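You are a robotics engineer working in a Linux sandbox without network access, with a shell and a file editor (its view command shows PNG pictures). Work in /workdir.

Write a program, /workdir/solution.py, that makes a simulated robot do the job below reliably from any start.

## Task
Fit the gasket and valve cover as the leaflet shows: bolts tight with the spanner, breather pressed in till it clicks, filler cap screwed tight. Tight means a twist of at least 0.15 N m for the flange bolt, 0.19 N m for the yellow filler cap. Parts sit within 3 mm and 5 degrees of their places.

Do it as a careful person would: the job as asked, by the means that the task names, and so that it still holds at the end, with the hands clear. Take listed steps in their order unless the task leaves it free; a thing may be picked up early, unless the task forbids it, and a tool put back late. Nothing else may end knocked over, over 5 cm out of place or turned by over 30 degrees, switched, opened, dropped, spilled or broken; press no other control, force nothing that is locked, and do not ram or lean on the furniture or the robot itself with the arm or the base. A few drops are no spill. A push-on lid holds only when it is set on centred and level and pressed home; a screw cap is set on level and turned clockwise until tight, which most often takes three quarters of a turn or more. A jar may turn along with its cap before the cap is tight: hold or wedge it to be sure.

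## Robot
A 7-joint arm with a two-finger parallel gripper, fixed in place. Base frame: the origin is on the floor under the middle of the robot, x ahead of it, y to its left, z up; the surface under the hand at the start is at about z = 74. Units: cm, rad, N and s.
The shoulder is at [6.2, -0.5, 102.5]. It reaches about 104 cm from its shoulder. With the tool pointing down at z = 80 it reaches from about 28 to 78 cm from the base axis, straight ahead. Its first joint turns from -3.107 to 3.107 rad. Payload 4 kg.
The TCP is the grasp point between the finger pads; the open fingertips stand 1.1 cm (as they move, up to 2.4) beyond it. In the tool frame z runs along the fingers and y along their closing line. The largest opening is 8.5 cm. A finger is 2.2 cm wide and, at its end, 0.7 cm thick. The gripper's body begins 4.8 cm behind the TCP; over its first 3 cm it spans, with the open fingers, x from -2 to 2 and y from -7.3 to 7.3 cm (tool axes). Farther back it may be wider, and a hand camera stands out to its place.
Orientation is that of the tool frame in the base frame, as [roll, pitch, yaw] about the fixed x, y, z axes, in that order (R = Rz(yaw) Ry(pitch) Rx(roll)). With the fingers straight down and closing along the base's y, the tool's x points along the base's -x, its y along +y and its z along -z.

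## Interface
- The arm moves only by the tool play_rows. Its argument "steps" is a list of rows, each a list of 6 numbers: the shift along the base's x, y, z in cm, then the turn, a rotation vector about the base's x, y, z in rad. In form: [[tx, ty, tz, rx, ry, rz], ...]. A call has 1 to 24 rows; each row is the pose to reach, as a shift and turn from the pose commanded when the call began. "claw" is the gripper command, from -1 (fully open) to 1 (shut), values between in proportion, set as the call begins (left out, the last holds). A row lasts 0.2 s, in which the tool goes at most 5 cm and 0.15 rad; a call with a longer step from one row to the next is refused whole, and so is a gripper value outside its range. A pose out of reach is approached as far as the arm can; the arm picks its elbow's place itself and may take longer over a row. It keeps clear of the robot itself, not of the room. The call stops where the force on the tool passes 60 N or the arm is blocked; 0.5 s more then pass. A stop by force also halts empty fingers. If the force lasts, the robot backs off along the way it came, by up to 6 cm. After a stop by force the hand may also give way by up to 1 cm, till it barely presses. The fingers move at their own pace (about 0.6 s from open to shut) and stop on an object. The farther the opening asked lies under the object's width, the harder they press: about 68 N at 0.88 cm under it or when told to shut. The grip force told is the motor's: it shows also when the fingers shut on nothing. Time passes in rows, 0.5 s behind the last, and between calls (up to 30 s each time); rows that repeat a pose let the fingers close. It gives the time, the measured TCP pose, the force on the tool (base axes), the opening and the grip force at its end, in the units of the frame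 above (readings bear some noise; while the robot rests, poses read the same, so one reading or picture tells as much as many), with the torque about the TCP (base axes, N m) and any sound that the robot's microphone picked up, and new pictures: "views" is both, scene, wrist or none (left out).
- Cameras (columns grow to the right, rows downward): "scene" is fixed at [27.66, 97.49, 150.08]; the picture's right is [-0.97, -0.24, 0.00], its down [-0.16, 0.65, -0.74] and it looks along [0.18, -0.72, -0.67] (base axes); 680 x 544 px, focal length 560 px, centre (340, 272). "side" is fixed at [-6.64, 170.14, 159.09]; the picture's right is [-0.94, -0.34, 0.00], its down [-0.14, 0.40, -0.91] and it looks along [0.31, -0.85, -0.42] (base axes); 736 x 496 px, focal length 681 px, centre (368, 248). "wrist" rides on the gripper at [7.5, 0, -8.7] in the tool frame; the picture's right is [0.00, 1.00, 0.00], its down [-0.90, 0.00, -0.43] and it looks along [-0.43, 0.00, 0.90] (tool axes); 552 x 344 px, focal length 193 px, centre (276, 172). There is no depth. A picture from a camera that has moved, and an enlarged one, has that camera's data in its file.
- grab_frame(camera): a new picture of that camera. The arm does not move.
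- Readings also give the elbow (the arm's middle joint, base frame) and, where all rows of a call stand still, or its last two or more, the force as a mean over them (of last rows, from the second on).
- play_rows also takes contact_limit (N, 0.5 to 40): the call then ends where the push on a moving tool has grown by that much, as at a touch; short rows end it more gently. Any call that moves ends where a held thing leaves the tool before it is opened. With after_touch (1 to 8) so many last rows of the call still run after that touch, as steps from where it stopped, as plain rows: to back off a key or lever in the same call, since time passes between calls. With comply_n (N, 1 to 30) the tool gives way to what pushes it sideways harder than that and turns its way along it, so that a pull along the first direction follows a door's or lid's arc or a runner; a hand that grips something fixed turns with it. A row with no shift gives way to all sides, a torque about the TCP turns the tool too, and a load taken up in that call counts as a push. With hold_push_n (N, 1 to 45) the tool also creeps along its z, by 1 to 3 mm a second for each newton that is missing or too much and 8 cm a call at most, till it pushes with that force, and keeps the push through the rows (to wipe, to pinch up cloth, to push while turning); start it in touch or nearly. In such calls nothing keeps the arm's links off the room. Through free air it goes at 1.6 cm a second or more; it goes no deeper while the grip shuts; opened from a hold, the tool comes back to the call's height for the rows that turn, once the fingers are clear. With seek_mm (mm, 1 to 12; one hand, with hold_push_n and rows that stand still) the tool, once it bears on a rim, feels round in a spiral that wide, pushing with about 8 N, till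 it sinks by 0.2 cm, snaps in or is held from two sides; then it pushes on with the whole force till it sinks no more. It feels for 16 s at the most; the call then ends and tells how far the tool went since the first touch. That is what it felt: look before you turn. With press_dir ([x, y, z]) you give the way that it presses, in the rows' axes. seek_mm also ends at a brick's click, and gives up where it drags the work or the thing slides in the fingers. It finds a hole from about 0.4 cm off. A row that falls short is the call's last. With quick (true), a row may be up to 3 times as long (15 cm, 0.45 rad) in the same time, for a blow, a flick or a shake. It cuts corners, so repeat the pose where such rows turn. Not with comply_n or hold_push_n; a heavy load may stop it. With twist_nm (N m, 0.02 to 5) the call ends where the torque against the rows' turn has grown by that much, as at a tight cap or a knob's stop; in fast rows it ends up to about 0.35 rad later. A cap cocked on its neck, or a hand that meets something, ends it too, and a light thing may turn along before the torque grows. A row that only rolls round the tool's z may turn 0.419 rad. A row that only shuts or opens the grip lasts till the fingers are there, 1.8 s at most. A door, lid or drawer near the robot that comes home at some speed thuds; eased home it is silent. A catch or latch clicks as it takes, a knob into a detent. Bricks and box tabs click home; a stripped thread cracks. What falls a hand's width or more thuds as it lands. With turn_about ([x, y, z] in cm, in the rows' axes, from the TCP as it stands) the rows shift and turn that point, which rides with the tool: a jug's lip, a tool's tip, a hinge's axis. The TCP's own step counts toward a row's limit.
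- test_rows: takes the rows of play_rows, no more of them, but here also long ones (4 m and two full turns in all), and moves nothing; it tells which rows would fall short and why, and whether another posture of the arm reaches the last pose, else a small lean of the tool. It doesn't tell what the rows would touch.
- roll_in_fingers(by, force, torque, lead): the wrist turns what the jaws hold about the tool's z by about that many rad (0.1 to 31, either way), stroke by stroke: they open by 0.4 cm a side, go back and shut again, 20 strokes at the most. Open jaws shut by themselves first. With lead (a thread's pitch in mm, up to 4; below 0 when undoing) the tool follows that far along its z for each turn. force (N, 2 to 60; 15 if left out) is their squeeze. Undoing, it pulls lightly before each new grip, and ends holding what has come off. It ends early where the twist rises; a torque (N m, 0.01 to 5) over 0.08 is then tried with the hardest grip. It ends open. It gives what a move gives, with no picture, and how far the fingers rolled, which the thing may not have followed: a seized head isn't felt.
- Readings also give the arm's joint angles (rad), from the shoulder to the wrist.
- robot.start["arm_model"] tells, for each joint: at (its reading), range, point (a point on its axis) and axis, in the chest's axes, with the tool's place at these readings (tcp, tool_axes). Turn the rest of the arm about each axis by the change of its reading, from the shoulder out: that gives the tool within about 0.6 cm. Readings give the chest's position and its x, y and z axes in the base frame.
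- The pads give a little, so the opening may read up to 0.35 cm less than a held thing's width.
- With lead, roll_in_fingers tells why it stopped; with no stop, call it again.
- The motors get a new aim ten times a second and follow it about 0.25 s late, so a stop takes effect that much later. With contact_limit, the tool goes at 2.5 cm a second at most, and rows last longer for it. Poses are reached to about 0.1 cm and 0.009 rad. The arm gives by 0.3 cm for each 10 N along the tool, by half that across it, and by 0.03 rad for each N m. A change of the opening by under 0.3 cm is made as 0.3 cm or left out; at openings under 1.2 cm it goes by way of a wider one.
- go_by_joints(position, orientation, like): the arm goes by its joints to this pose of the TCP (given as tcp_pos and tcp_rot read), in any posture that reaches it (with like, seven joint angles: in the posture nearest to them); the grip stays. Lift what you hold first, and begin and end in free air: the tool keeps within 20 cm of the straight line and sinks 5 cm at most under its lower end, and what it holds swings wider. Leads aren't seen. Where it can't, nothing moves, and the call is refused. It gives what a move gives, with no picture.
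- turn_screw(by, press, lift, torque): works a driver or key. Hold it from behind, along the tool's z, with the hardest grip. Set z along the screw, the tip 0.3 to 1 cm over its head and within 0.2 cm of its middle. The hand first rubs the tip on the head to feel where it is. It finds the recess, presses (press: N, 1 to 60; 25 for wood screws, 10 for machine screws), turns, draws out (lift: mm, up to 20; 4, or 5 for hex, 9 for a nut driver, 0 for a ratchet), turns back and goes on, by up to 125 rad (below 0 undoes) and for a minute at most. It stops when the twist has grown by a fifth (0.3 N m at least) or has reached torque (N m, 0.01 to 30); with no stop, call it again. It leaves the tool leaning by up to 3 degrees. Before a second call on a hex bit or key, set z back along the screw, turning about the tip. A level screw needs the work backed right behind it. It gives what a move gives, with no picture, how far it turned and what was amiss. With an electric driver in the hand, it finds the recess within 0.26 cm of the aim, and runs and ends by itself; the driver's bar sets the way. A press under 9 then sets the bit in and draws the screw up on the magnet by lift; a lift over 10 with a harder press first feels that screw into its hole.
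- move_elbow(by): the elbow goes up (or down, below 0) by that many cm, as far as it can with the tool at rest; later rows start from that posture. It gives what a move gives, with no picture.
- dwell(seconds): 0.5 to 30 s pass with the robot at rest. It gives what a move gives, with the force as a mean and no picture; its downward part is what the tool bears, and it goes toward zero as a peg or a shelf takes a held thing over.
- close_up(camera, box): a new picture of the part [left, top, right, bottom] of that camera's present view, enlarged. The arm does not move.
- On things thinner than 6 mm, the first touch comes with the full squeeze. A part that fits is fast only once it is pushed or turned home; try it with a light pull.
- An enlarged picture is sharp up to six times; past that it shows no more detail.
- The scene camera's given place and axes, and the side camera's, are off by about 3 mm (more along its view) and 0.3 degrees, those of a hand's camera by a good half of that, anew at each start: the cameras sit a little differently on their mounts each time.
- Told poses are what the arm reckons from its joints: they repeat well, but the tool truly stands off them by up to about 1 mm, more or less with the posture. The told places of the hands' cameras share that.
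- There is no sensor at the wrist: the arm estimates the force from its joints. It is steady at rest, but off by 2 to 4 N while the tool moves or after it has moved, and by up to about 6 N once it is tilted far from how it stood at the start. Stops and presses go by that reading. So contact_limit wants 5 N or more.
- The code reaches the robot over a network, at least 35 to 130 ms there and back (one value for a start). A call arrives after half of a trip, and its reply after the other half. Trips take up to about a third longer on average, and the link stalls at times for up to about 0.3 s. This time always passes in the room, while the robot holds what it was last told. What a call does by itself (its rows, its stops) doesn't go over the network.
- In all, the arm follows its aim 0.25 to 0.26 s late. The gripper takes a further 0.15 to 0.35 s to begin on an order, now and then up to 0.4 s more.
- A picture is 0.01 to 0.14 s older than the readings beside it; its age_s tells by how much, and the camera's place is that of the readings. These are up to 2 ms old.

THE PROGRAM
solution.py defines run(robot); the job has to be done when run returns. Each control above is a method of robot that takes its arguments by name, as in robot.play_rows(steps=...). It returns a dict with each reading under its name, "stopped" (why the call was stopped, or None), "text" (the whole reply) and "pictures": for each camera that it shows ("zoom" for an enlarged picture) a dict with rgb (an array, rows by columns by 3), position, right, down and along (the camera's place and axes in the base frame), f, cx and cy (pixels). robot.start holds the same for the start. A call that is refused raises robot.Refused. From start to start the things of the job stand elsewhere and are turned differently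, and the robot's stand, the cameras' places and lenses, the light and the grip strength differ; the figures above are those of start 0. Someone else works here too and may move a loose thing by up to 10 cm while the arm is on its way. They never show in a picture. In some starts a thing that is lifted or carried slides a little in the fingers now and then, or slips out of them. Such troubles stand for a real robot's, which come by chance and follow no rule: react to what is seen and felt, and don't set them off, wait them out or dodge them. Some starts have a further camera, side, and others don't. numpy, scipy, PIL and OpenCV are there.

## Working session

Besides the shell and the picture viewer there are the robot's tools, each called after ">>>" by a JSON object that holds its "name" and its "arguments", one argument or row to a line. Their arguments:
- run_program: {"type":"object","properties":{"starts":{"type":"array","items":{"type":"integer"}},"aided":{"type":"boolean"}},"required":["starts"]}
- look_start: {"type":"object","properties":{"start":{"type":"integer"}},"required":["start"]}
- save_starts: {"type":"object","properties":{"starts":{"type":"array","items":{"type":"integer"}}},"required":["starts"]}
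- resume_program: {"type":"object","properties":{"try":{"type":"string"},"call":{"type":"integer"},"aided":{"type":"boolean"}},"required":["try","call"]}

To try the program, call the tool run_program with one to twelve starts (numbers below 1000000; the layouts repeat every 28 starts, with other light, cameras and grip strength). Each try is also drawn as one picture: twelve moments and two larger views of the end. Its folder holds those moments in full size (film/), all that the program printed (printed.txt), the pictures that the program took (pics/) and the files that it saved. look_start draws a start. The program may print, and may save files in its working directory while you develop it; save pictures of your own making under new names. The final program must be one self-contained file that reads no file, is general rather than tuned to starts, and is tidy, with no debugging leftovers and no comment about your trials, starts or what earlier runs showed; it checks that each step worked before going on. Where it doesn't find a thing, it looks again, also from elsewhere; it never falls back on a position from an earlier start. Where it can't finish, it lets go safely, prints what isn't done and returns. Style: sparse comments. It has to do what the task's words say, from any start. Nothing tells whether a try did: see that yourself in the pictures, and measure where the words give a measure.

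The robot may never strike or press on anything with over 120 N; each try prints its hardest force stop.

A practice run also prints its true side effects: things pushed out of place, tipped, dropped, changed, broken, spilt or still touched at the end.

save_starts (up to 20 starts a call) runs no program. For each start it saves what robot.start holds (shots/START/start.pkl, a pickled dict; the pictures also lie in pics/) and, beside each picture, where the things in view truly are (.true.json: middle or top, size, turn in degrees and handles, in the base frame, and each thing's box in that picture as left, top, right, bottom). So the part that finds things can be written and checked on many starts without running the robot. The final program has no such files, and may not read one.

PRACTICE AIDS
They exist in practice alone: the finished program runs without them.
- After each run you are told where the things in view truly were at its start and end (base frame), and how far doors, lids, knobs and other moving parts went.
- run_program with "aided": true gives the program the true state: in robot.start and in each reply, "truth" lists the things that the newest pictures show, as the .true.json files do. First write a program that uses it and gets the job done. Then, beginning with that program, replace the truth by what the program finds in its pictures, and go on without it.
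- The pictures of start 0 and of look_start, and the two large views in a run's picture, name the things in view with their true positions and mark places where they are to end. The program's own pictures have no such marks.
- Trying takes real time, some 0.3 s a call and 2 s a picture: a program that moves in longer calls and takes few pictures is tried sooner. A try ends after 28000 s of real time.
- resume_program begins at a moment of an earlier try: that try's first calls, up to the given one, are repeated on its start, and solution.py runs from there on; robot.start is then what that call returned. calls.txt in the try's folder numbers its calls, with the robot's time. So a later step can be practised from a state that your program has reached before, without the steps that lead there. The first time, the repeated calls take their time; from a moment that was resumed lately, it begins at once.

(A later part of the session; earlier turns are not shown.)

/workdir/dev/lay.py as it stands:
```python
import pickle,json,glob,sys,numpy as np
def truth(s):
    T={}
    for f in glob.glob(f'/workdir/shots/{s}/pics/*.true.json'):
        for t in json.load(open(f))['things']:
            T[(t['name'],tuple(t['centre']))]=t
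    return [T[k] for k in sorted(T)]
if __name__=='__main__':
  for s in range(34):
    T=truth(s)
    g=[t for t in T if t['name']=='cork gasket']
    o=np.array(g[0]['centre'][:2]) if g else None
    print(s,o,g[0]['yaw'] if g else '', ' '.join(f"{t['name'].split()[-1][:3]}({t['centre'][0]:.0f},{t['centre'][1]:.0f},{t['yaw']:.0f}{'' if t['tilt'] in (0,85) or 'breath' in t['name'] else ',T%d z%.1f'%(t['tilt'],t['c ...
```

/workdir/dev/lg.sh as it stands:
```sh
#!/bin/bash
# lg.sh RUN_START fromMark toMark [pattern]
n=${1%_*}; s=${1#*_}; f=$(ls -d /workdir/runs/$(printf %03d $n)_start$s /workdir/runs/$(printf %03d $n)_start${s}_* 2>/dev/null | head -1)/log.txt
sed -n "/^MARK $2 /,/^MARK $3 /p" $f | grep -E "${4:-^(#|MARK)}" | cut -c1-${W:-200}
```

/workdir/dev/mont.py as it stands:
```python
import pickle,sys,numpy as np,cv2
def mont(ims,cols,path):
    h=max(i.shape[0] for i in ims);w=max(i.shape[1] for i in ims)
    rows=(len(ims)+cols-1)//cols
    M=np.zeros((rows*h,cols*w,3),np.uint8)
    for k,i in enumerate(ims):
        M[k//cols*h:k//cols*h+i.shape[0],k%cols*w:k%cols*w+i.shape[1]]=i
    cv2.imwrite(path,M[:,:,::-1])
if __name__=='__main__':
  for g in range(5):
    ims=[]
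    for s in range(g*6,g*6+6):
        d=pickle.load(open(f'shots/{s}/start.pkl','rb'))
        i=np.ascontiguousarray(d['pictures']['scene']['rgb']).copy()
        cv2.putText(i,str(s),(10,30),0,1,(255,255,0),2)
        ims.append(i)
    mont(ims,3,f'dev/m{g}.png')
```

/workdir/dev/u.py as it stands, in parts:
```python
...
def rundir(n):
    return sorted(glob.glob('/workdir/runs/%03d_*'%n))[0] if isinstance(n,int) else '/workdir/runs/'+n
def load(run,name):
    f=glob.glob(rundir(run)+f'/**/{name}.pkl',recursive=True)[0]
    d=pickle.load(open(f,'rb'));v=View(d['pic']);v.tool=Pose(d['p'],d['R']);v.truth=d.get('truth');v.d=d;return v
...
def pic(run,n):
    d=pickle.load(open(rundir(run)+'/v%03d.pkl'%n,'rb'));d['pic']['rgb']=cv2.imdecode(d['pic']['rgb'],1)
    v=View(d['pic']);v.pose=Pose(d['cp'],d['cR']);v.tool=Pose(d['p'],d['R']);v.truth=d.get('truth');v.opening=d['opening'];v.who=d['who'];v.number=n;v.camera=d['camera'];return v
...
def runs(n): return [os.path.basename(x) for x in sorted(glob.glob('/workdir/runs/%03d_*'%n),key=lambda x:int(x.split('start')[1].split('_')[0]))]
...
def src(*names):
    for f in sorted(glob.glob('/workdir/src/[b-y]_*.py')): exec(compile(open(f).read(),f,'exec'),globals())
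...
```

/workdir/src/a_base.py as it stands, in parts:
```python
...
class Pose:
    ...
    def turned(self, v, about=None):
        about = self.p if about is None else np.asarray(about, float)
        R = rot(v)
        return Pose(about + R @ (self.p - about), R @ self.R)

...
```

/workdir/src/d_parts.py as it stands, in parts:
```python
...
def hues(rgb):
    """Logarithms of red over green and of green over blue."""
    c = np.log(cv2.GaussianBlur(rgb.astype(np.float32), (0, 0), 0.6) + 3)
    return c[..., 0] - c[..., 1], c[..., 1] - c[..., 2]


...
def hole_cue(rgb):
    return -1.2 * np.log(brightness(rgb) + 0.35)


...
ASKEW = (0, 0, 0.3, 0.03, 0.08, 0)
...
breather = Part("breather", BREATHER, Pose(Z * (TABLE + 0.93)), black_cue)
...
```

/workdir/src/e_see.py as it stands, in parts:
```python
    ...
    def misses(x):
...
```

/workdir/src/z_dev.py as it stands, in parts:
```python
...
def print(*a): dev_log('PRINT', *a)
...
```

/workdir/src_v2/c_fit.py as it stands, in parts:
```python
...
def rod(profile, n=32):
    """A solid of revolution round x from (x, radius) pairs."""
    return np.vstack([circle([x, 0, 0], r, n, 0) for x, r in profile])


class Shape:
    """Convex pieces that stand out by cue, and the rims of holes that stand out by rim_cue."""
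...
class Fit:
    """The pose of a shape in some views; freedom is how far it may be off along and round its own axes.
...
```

View /workdir/dev/v.png

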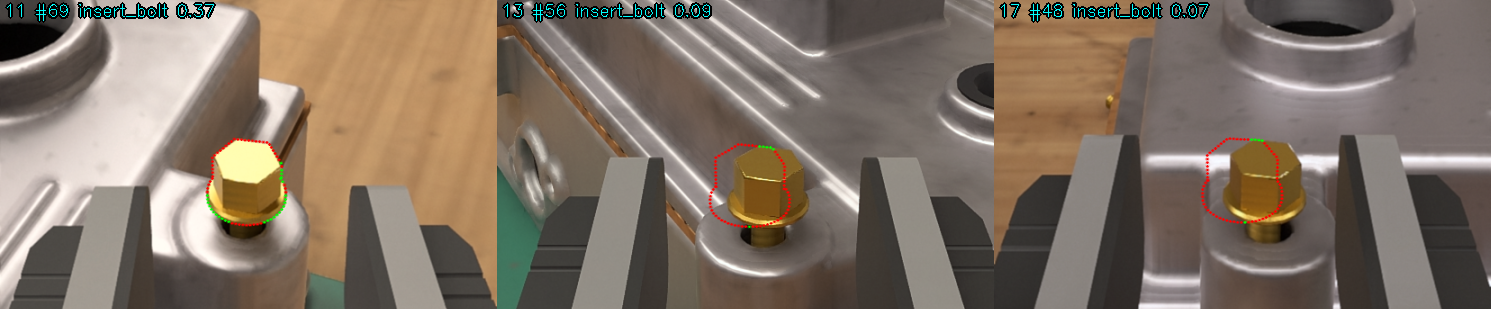

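```bash
cd /workdir && cat > dev/tr.py <<'E'
# tr.py RUN name a b : truth changes over pictures
exec(open('/workdir/dev/u.py').read())
n,s=sys.argv[1].split('_');run=os.path.basename((glob.glob('/workdir/runs/%03d_start%s'%(int(n),s))+glob.glob('/workdir/runs/%03d_start%s_*'%(int(n),s)))[0]);last=None
for f in sorted(glob.glob(rundir(run)+'/v[0-9]*.pkl')):
    d=pickle.load(open(f,'rb'));t=[(t['centre'],t['yaw'],t['tilt']) for t in d['truth'] or [] if sys.argv[2] in t['name']]
    if t and t!=last: print(f[-7:-4],d['who'][:3],t);last=t
E
python3 dev/tr.py 24_17 cover; python3 dev/tr.py 24_17 gasket | tail -3; python3 dev/tr.py 24_13 cover; grep -E "^(cal|# head)" runs/024_*/log.txt | cut -c10-200 | paste - - | sed 's/start[0-9]*.log.txt:# head//'
```

```text
001 ['find_head', 'f', 'attempt'] [([58.6, 56.7, 76.7], -76.0, 0)]
030 ['tiles', 'pictures', 'watch'] [([62.0, 25.0, 88.2], -90.0, 0)]
032 ['tiles', 'pictures', 'watch'] [([62.0, 25.0, 88.9], -90.0, 0)]
034 ['tiles', 'pictures', 'inspect'] [([62.0, 25.0, 84.8], -90.0, 0)]
048 ['insert_bolt', 'f', 'attempt'] [([61.9, 24.5, 85.0], -89.0, 1)]
001 ['find_head', 'f', 'attempt'] [([61.0, -5.5, 75.5], -90.0, 0)]
020 ['tiles', 'pictures', 'watch'] [([62.0, 25.0, 87.0], -90.0, 0)]
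022 ['tiles', 'pictures', 'inspect'] [([62.0, 25.0, 82.0], -90.0, 0)]
001 ['find_head', 'f', 'attempt'] [([58.8, 44.1, 76.7], 89.0, 0)]
030 ['tiles', 'pictures', 'watch'] [([56.9, 15.1, 88.8], -90.0, 0)]
032 ['tiles', 'pictures', 'inspect'] [([56.9, 15.1, 84.8], -90.0, 0)]
start0/log.txt:cal 0.5358649789029536 0.9642857142857143 1.0 0.9464285714285714	 <[62.03, 14.96, 81.8] [0.0, 0.0, -0.2]> 0.91 corr <[-0.02, 0.02, 0.5] [0.0, -0.0, -0.1]> block <[-17.52, -0.05, -5.5] [0.0, 0.0, 0.0]>
start10/log.txt:cal 0.5769230769230769 1.0 1.0 1.0	 <[67.0, 14.93, 81.8] [0.0, 0.0, 0.1]> 0.89 corr <[0.08, -0.2, 0.08] [0.0, 0.0, 0.0]> block <[-17.52, 0.05, -5.65] [-0.0, 0.0, 0.0]>
start11/log.txt:cal 0.6286919831223629 1.0 1.0 1.0	 <[57.09, 14.96, 81.8] [0.0, 0.0, -0.2]> 0.95 corr <[-0.11, 0.13, 0.41] [0.1, -0.0, 0.0]> block <[-17.52, -0.03, -5.56] [-0.0, 0.0, 0.1]>
start12/log.txt:cal 0.5892116182572614 0.9285714285714286 1.0 0.9107142857142857	 <[61.96, 15.11, 81.8] [0.0, 0.0, 0.2]> 0.84 corr <[0.08, -0.01, 0.46] [-0.1, -0.1, -0.1]> block <[-17.52, -0.0, -5.64] [0.0, 0.0, -0.0]>
start13/log.txt:cal 0.6324786324786325 1.0 1.0 1.0	 <[56.91, 15.16, 81.8] [0.0, 0.0, -0.3]> 0.75 corr <[-0.16, 0.02, 0.26] [-0.1, -0.0, -0.0]> block <[-17.53, -0.17, -5.6] [0.0, 0.0, 0.1]>
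start14/log.txt:cal 0.6541666666666667 1.0 1.0 1.0	 <[50.94, -36.76, 81.8] [0.0, 0.0, -45.0]> 0.88 corr <[0.08, -0.2, 0.25] [0.2, 0.1, 0.1]> block <[-17.49, -0.03, -5.56] [-0.0, 0.0, -0.0]>
start16/log.txt:cal 0.6157024793388429 1.0 1.0 1.0	 <[57.12, 4.95, 81.8] [0.0, 0.0, -0.1]> 0.93 corr <[-0.05, 0.01, 0.39] [0.1, 0.1, 0.0]> block <[-17.56, -0.03, -5.53] [0.0, -0.0, 0.0]>
start17/log.txt:cal 0.4808510638297872 1.0 1.0 1.0	 <[61.99, 24.94, 81.8] [0.0, 0.0, 0.2]> 0.91 corr <[0.05, -0.1, 0.12] [0.1, -0.0, 0.0]> block <[-17.51, 0.07, -5.62] [-0.0, 0.0, -0.0]>
start2/log.txt:cal 0.6452991452991453 1.0 0.9861111111111112 0.9285714285714286	 <[66.98, 5.01, 81.8] [0.0, 0.0, -0.0]> 0.92 corr <[-0.24, -0.01, 0.21] [0.0, -0.1, 0.0]> block <[-17.5, -0.02, -5.6] [-0.0, 0.0, 0.0]>
start4/log.txt:cal 0.5957446808510638 1.0 1.0 1.0	 <[61.97, 10.03, 81.8] [0.0, 0.0, -0.1]> 0.89 corr <[-0.0, -0.07, 0.16] [0.1, 0.0, -0.0]> block <[-17.51, -0.03, -5.61] [0.0, 0.0, -0.0]>
start5/log.txt:cal 0.5991379310344828 1.0 1.0 1.0	 <[67.05, 19.93, 81.8] [0.0, 0.0, -0.1]> 0.9 corr <[-0.24, 0.13, 0.06] [0.1, 0.2, 0.2]> block <[-17.52, -0.0, -5.52] [-0.0, 0.0, 0.0]>
start8/log.txt:cal 0.6508620689655172 1.0 1.0 0.9821428571428571	 <[61.99, 9.97, 81.8] [0.0, 0.0, 0.2]> 0.91 corr <[0.18, -0.16, 0.02] [-0.1, 0.0, 0.0]> block <[-17.51, 0.05, -5.63] [-0.0, 0.0, 0.0]>
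```

```bash
cd /workdir && python3 dev/pv.py 24_17 46 47 49 50 -c 2 -k 1.2 -raw; grep -E "^(119|120|121|122|123) |PIC 4[5-8]" runs/024_start17/log.txt | cut -c1-150
```

```text
PIC 45 wrist ['picture', 'grasp', 'take', 'insert_bolt']
119 253.6 go_b {} [53.12, 36.3, 96.57] [-2.198, -0.658, -0.867] F [1.6, 0.1, 2.7] T [-0.2, 0.38, -0.01] o 0.53 72.6   swing/go q [0.991, 0.524, 0.072,
120 256.4 go_b {} [53.6, 34.43, 100.23] [-3.037, -1.522, -0.103] F [3.1, -0.7, 1.7] T [-0.05, 0.28, -0.12] o 0.53 73.5   swing/go q [1.129, 0.791, 0.0
121 258.1 play {} [53.64, 34.38, 90.23] [3.084, -1.52, 0.061] F [3.4, -1.9, 2.6] T [-0.25, 0.28, 0.19] o 0.53 72.9   go/go q [1.138, 1.056, 0.031, 2.0
PIC 46 wrist ['picture', 'watch', 'carry', 'insert_bolt']
PIC 47 scene ['insert_bolt', 'f', 'attempt', 'run']
PIC 48 wrist ['insert_bolt', 'f', 'attempt', 'run']
```

View /workdir/dev/v.png

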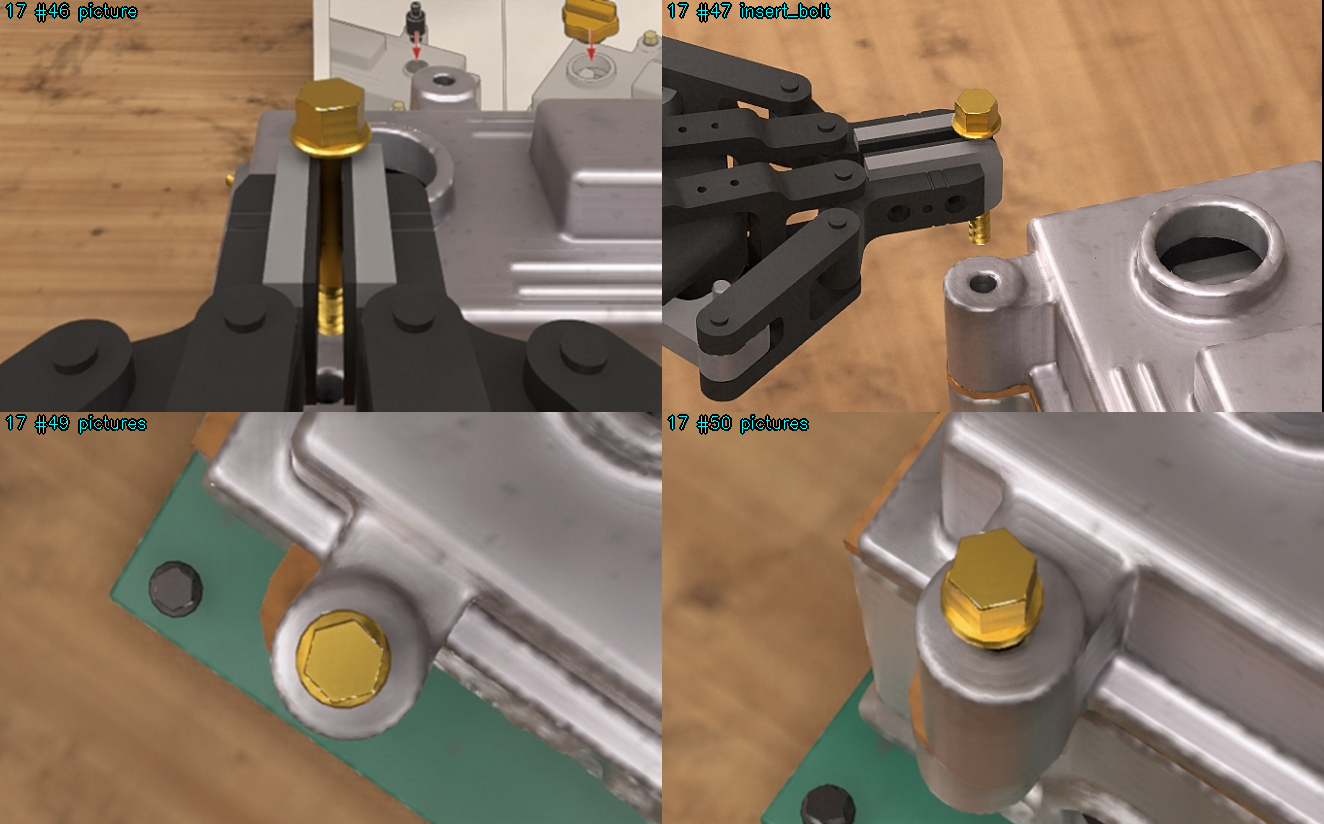

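```bash
cd /workdir && for p in breather "filler" cover gasket spanner bolt; do echo -n "$p: "; grep -h "# measure $p" runs/02[24]_*/log.txt | awk '{print $(NF-2)}' | sort -n | awk '{a[NR]=$1} END{print NR, a[1],a[2],a[3],a[4],a[5],"med",a[int(NR/2)],"max",a[NR]}'; done; n() { grep -B3 "# measure $2" runs/024_start$1/log.txt | grep PIC | head -${3:-1} | tail -1 | awk '{print $2}'; }; python3 dev/pv.py 24_0 $(n 0 breather) $(( $(n 0 breather) - 1 )) 24_8 $(n 8 breather) 24_14 $(n 14 breather) $(n 14 filler) $(n 14 spanner) -c 3
```

```text
breather: 39 0.35 0.44 0.48 0.5 0.5 med 0.66 max 0.83
filler: 34 0.5 0.5 0.54 0.55 0.55 med 0.87 max 0.96
cover: 15 0.67 0.69 0.73 0.74 0.76 med 0.77 max 0.83
gasket: 14 0.73 0.79 0.8 0.81 0.83 med 0.84 max 0.9
spanner: 54 0.35 0.38 0.38 0.39 0.39 med 0.76 max 0.93
bolt: 95 0.61 0.75 0.8 0.82 0.82 med 0.94 max 1.0
```

View /workdir/dev/v.png

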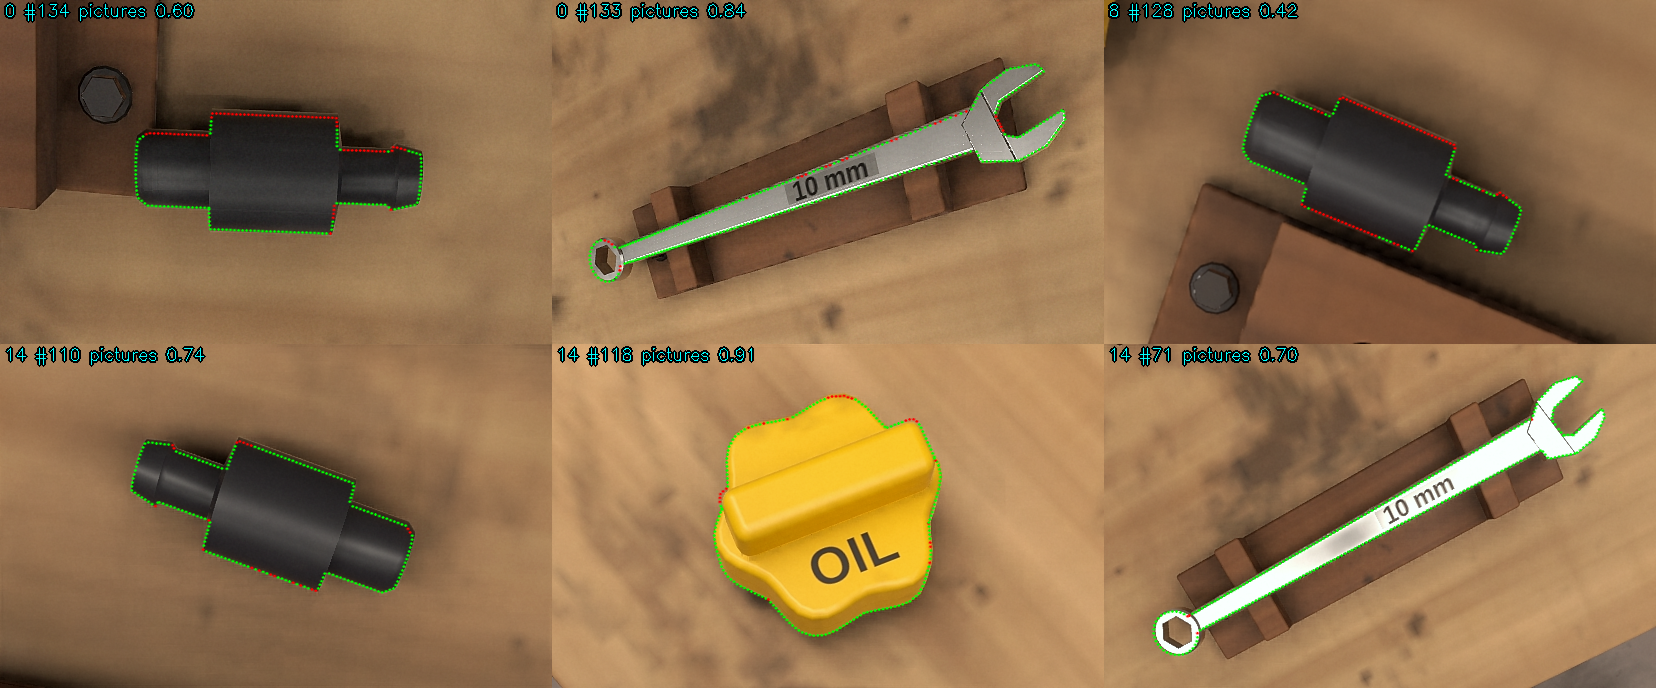

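```bash
cd /workdir && cat >> dev/u.py <<'E'
def fits_of(run):
    F={}
    try:
        f=open(rundir(run)+'/fits.pkl','rb')
        while True:
            rec,q,p,R=pickle.load(f)
            F.setdefault(tuple(sorted({r[0] for r in rec})),[]).append((Pose(p,R),q))
    except (EOFError,FileNotFoundError): return F
def measured(run,name):
    out=[];ns=[];F=None
    for l in open(rundir(run)+'/log.txt'):
        if l.startswith('PIC'): ns.append(int(l.split()[1]))
        if l.startswith('# measure '+name):
            F=F or fits_of(run);k=tuple(ns[-(4 if name in('cover','gasket') else 2):])
            if k in F: out.append(([pic(run,n) for n in k],F[k][0][0]))
    return out
E
cat > /tmp/t5.py <<'E'
exec(open('/workdir/dev/u.py').read());src()
D=[m for r in runs(24)+runs(22) for m in measured(r,'breather')[:1]]
def mk(x,cue=black_cue):
    a,b,c,d,l1,l2,l3,e=x
    return Shape([rod([(-l1, a), (0, a)]), rod([(0, b), (l2-.15, b), (l2, b-.11)]),rod([(-3.0, c), (-1.9, c)]), rod([(-l3, e), (-l3+.43, d)])], cue)
x=np.array([.95,.6,.44,.52,2,1.2,3.4,.42])
for it in range(2):
    S=mk(x);F=[Fit(v,S,p,breather.freedom+ASKEW,.3) for v,p in D]
    print(x,np.round(np.sort([f.quality for f in F]),2),np.mean([f.pose(S.middle)[2] for f in F]))
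    P=np.vstack([e.points for f in F for e in f.edges]);M=np.concatenate([e.misses(f.pose)/e.scale for f in F for e in f.edges]);r=np.hypot(P[:,1],P[:,2])
    for nm,m in (('body',(P[:,0]>-1.8)&(P[:,0]<-.2)),('spig',(P[:,0]>.1)&(P[:,0]<1)),('nip',(P[:,0]>-2.9)&(P[:,0]<-2.1)),('barb',(P[:,0]>-3.3)&(P[:,0]<-3)),('top',P[:,0]<-x[6]+.01),('bot',P[:,0]>x[5]-.01),('sh0',abs(P[:,0])<.01),('sh2',abs(P[:,0]+2)<.01)): print(nm,np.round(np.median(M[m]),3),end=' ')
    print();break
F=[Fit(v,mk(x,any_edge),p,breather.freedom+ASKEW,.3) for v,p in D];print(np.round(np.sort([f.quality for f in F]),2))
E
python3 /tmp/t5.py
```

```text
[0.95 0.6  0.44 0.52 2.   1.2  3.4  0.42] [0.36 0.46 0.48 0.48 0.49 0.51 0.51 0.52 0.52 0.53 0.53 0.53 0.53 0.54 0.55 0.56] 74.94413043336426
body 0.033 spig 0.017 nip 0.006 barb 0.01 top 0.002 bot 0.004 sh0 0.011 sh2 0.008 
[0.64 0.81 0.82 0.83 0.86 0.87 0.87 0.88 0.88 0.89 0.9  0.91 0.93 0.96 0.97 0.98]
```

```bash
cd /workdir && cat > /tmp/t5.py <<'E'
exec(open('/workdir/dev/u.py').read());src()
D=[m for r in runs(24)+runs(22) for m in measured(r,'breather')[:1]]
def mk(x,cue=black_cue):
    a,b,c,d,l1,l2,l3,e=x
    return Shape([rod([(-l1, a), (0, a)]), rod([(0, b), (l2-.15, b), (l2, b-.11)]),rod([(-3.0, c), (-1.9, c)]), rod([(-l3, e), (-l3+.43, d)])], cue)
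def dk(a,b):
    def f(rgb):
        u,v=hues(rgb);return a*hole_cue(rgb)-b*(np.abs(u)+np.abs(v))
    return f
for x in ([.92,.585,.435,.51,2,1.2,3.4,.41],[.95,.6,.44,.52,2,1.2,3.4,.42]):
  for nm,cue in dict(any=any_edge,d21=dk(2,1),d31=dk(3,1)).items():
    S=mk(x,cue);F=[Fit(v,S,p,breather.freedom+ASKEW,.3) for v,p in D]
    W=[Fit(v,S,p.turned(Z*np.pi,p(S.middle)),breather.freedom+ASKEW,.5).quality for v,p in D]
    print(x[0],nm,np.round(np.sort([f.quality for f in F])[[0,1,8]],2),'wrong %.2f'%max(W),'z %.2f %.2f'%(np.mean([f.pose(S.middle)[2] for f in F]),np.std([f.pose(S.middle)[2] for f in F])),end=' ')
    P=np.vstack([e.points for f in F for e in f.edges]);M=np.concatenate([e.misses(f.pose)/e.scale for f in F for e in f.edges]);r=np.hypot(P[:,1],P[:,2])
    for nm,m in (('body',(P[:,0]>-1.8)&(P[:,0]<-.2)),('spig',(P[:,0]>.1)&(P[:,0]<1)),('nip',(P[:,0]>-2.9)&(P[:,0]<-2.1)),('barb',(P[:,0]>-3.3)&(P[:,0]<-3)),('top',P[:,0]<-x[6]+.01),('bot',P[:,0]>x[5]-.01)): print(nm,np.round(np.median(M[m]),3),end=' ')
    print()
E
python3 /tmp/t5.py; dev/lg.sh 24_14 18 XX | head -20; W=210 dev/lg.sh 24_0 17 17r "^[0-9].*press" | awk '{print $1,$5,$6,$7,$11,$12,$13,$14,$16,$17,$18}' | head -24 | paste - -
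```

```text
0.92 any [0.8  0.83 0.93] wrong 0.61 z 74.99 0.08 body -0.002 spig 0.0 nip 0.005 barb -0.008 top 0.001 bot -0.001 
0.92 d21 [0.71 0.76 0.92] wrong 0.47 z 74.98 0.08 body -0.001 spig 0.001 nip 0.008 barb -0.007 top 0.0 bot -0.001 
0.92 d31 [0.71 0.76 0.94] wrong 0.52 z 74.98 0.08 body -0.001 spig 0.001 nip 0.008 barb -0.007 top 0.001 bot -0.001 
0.95 any [0.64 0.81 0.88] wrong 0.55 z 74.94 0.06 body 0.014 spig 0.0 nip 0.001 barb -0.002 top -0.0 bot -0.002 
0.95 d21 [0.56 0.57 0.85] wrong 0.46 z 74.94 0.05 body 0.024 spig 0.01 nip 0.009 barb -0.001 top -0.001 bot -0.003 
0.95 d31 [0.51 0.58 0.87] wrong 0.47 z 74.94 0.06 body 0.023 spig 0.01 nip 0.009 barb -0.001 top -0.001 bot -0.003 
MARK 18 564 set the filler cap on cpu 61
# lettering [0.36, 0.02, 0.0, 0.0, 0.0, 0.07]
# measure filler cap True 0.09 0.96 0.91 fil(0,0,0;0)
# grasp filler cap 0 0 3.0 hover <[-0.01, -0.02, 0.0] [0.0, 0.0, -0.0]> 0.82
# follow <[0.0, 0.0, 0.0] [0.0, 0.0, 0.0]> fil(0,0,0;0)
# aim fil(-1,0,0;0) -0.07
MARK 19 586 screw the filler cap tight cpu 63
# over 0.0 [-0.55, 0.77, 0.0, 1.09, 0.0, 1.28, 0.55]
# cap <[-0.0, 0.11, 0.0] [0.0, 0.0, -0.1]> 0.88 [([56.7, -30.9, 87.9], 180.0, 0)]
# 594 1666.9 play {'hold_push_n': 6, 'twist_nm': 0.5} [56.76, -30.92, 90.85] [3.136, 0.005, -3.135] F [-2.3, 7.5, 4.4] T [0.12, 0.01, -0.04] o 1.19 74.8  
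# [([56.7, -30.9, 87.7], 0.0, 0)]
# 599 1687.2 play {'hold_push_n': 6, 'twist_nm': 0.5} [56.75, -30.9, 90.56] [3.141, 0.0, -3.136] F [-1.0, 7.6, 4.0] T [-0.13, -0.4, -0.02] o 1.19 74.6  
# [([56.7, -30.9, 87.5], -180.0, 0)]
# 604 1707.8 play {'hold_push_n': 6, 'twist_nm': 0.5} [56.78, -30.91, 90.36] [3.142, 0.0, -3.126] F [-1.2, 9.3, 7.0] T [-0.08, -0.39, 0.21] o 1.19 75.1  
# [([56.7, -30.9, 87.3], 1.0, 0)]
# 609 1723.6 play {'hold_push_n': 6, 'twist_nm': 0.5} [56.64, -30.9, 90.37] [-3.136, -0.005, 0.005] F [0.1, 3.7, 1.4] T [-0.6, -0.41, 0.17] o 1.19 75.0 stopped in row 3: the torque grew by the amount 
# [([56.7, -30.9, 87.3], 1.0, 0)]
# [0.66]
# END DONE
840 6} [62.06, 4.82, 1.567] F [-2.2, 3.2, T [0.49, -0.36,	841 6} [62.04, 4.81, 1.578] F [-2.5, 2.8, T [0.51, -0.37,
842 [62.05, 4.82, 88.54] F [-1.8, 4.5, -2.5] [0.61, -0.35, -0.17]	843 [62.05, 4.82, 88.53] F [-1.9, 4.4, -1.0] [0.61, -0.37, -0.19]
844 [62.05, 4.82, 88.53] F [-2.2, 4.2, 0.6] [0.64, -0.37, -0.17]	845 [62.02, 4.79, 88.48] F [-2.8, 3.9, 3.1] [0.68, -0.35, -0.2]
846 [62.02, 4.79, 88.43] F [-3.0, 4.0, 4.7] [0.67, -0.3, -0.16]	847 [62.05, 4.77, 88.37] F [-3.2, 4.0, 6.4] [0.71, -0.24, -0.13]
848 [62.03, 4.78, 88.22] F [-3.2, 3.5, 6.7] [0.7, -0.2, -0.22]	849 [62.03, 4.77, 88.22] F [-3.8, 3.2, 9.0] [0.72, -0.17, -0.23]
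850 [62.03, 4.77, 88.22] F [-4.0, 3.0, 10.7] [0.75, -0.16, -0.22]	851 [62.03, 4.77, 88.21] F [-4.7, 2.7, 13.9] [0.79, -0.13, -0.2]
852 [62.03, 4.76, 88.21] F [-4.9, 2.5, 15.6] [0.82, -0.14, -0.22]	853 [62.03, 4.76, 88.2] F [-5.6, 2.2, 18.9] [0.84, -0.09, -0.24]
854 [62.03, 4.75, 88.2] F [-5.9, 2.0, 20.5] [0.89, -0.06, -0.22]	855 [62.03, 4.75, 88.2] F [-6.3, 0.5, 23.7] [0.93, -0.06, -0.19]
856 [62.03, 4.75, 88.19] F [-6.6, 0.5, 25.4] [0.93, -0.03, -0.19]	857 [62.04, 4.74, 88.19] F [-9.4, -0.5, 28.9] [0.97, 0.0, -0.22]
858 [62.04, 4.74, 88.18] F [-7.6, -0.1, 30.2] [1.0, 0.02, -0.15]	859 [62.04, 4.74, 88.18] F [-11.0, -1.3, 33.9] [1.04, -0.03, -0.18]
860 [62.03, 4.73, 88.17] F [-10.9, -1.3, 35.1] [1.07, -0.06, -0.15]	861 [62.04, 4.73, 88.18] F [-11.5, -1.5, 38.2] [1.13, -0.02, -0.13]
862 [62.05, 4.74, 88.2] F [-9.5, -0.6, 30.8] [1.0, 0.01, -0.12]	864 25} [62.01, 2.11, 1.574] F [-3.8, 7.8, T [0.53, -0.2,
```

```bash
cd /workdir && rm -rf src_v3 && cp -r src src_v3; W=260 dev/lg.sh 24_12 2 2rr "^[0-9]+ .*(grip/grasp|left the)|^#" | sed 's/ q .*//' | tail -12; W=330 dev/lg.sh 24_11 8 8r "^[0-9#]" | tail -5;  W=260 dev/lg.sh 24_12 16 17 | head
```

```text
# measure gasket True 0.34 0.83 0.84 gas(0,-1,-1;0)
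31 86.6 play {'claw': 0.29} [52.94, -21.36, 90.27] [-2.639, -0.122, -0.341] F [0.1, 1.1, -2.1] T [-0.02, -0.07, -0.17] o 3.0 0.0  ['mean force: [0.25, 1.12, -2.03]'] grip/grasp
# grasp gasket 0 0 3.0 hover <[-0.01, -0.02, 0.0] [0.0, 0.0, 0.0]> 0.86
38 99.7 play {'claw': 0.76} [56.27, -11.17, 77.7] [-3.136, 0.0, -1.566] F [-1.5, 2.2, 0.1] T [-0.34, -0.18, 0.29] o 1.32 23.5  ['mean force: [-1.57, 2.06, -0.01]'] grip/grasp
39 101.8 play {'contact_limit': 25} [56.28, -11.16, 81.68] [-3.136, -0.002, -1.566] F [-1.7, 0.3, -0.7] T [-0.06, -0.28, -0.04] o 0.92 0.0 stopped in row 6: the held thing left the tool  grasp/take
# TROUBLE lay the gasket the gasket slipped out of the fingers
# measure gasket True 0.16 0.87 0.87 gas(1,-1,-1;0)
47 114.0 play {'claw': 0.29} [53.06, -21.32, 90.22] [-2.641, -0.124, -0.333] F [-0.4, 2.3, -0.4] T [-0.22, 0.11, -0.11] o 3.0 0.0  ['mean force: [-0.5, 2.33, -0.42]'] grip/grasp
# grasp gasket 0 0 3.0 hover <[0.01, -0.01, 0.0] [0.0, 0.0, 0.1]> 0.86
53 126.1 play {'claw': 0.76} [56.25, -11.08, 77.69] [-3.142, 0.005, -1.564] F [-1.2, -0.7, 1.5] T [0.06, -0.2, 0.19] o 1.32 24.4  ['mean force: [-1.12, -0.81, 1.58]'] grip/grasp
54 128.7 play {'contact_limit': 25} [56.31, -11.1, 81.66] [-3.142, 0.005, -1.564] F [-1.2, -0.5, -0.8] T [0.03, -0.05, 0.0] o 0.96 0.1 stopped in row 6: the held thing left the tool  grasp/take
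# TROUBLE lay the gasket the gasket slipped out of the fingers
# follow <[0.0, 0.0, 0.0] [0.0, 0.0, 0.0]> bol(0,1,0;85)
198 740.1 play {'contact_limit': 10} [43.05, 28.24, 77.33] [-3.138, 0.41, -2.22] F [0.3, 0.0, 1.9] T [-0.15, 0.14, 0.23] o 0.56 62.0   settle/steer q [0.113, 0.771, -0.625, 2.175, 1.941, 0.281, 1.655]
199 742.1 play {'contact_limit': 8} [43.05, 28.19, 76.66] [-3.138, 0.41, -2.22] F [-1.0, -0.2, 6.1] T [-0.37, 0.15, 0.15] o 0.56 62.3   lower/put_down q [0.101, 0.801, -0.646, 2.176, 1.983, 0.311, 1.625]
200 743.7 play {'claw': 0.53} [43.09, 28.16, 76.63] [-3.138, 0.412, -2.22] F [-0.8, -0.8, 6.4] T [-0.21, 0.03, -0.04] o 2.0 0.1  ['mean force: [-0.82, -0.7, 6.62]'] grip/release q [0.098, 0.803, -0.649, 2.176, 1.99, 0.314, 1.62]
201 746.1 play {'contact_limit': 25} [43.03, 28.18, 80.54] [-3.136, 0.412, -2.218] F [-0.8, 0.2, 0.3] T [-0.07, -0.01, -0.14] o 2.0 0.0   release/put_down q [0.211, 0.63, -0.473, 2.166, 1.531, 0.129, 2.011]
MARK 16 567 put the spanner back cpu 62
# TROUBLE put the spanner back the spanner slipped out of the fingers
MARK 16r 572 put the spanner back cpu 63
# not there spanner 0.03
# measure spanner True 0.22 0.39 0.39 spa(6,-2,-15;0)
# measure spanner False 1.09 0.38 0.39 spa(7,-2,-20;0)
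# measure spanner True 0.5 0.35 0.34 spa(-5,1,-15;0)
# measure spanner True 0.48 0.4 0.4 spa(6,-3,-15;0)
# TROUBLE put the spanner back the spanner was not found
MARK 16rr 619 put the spanner back cpu 92
```

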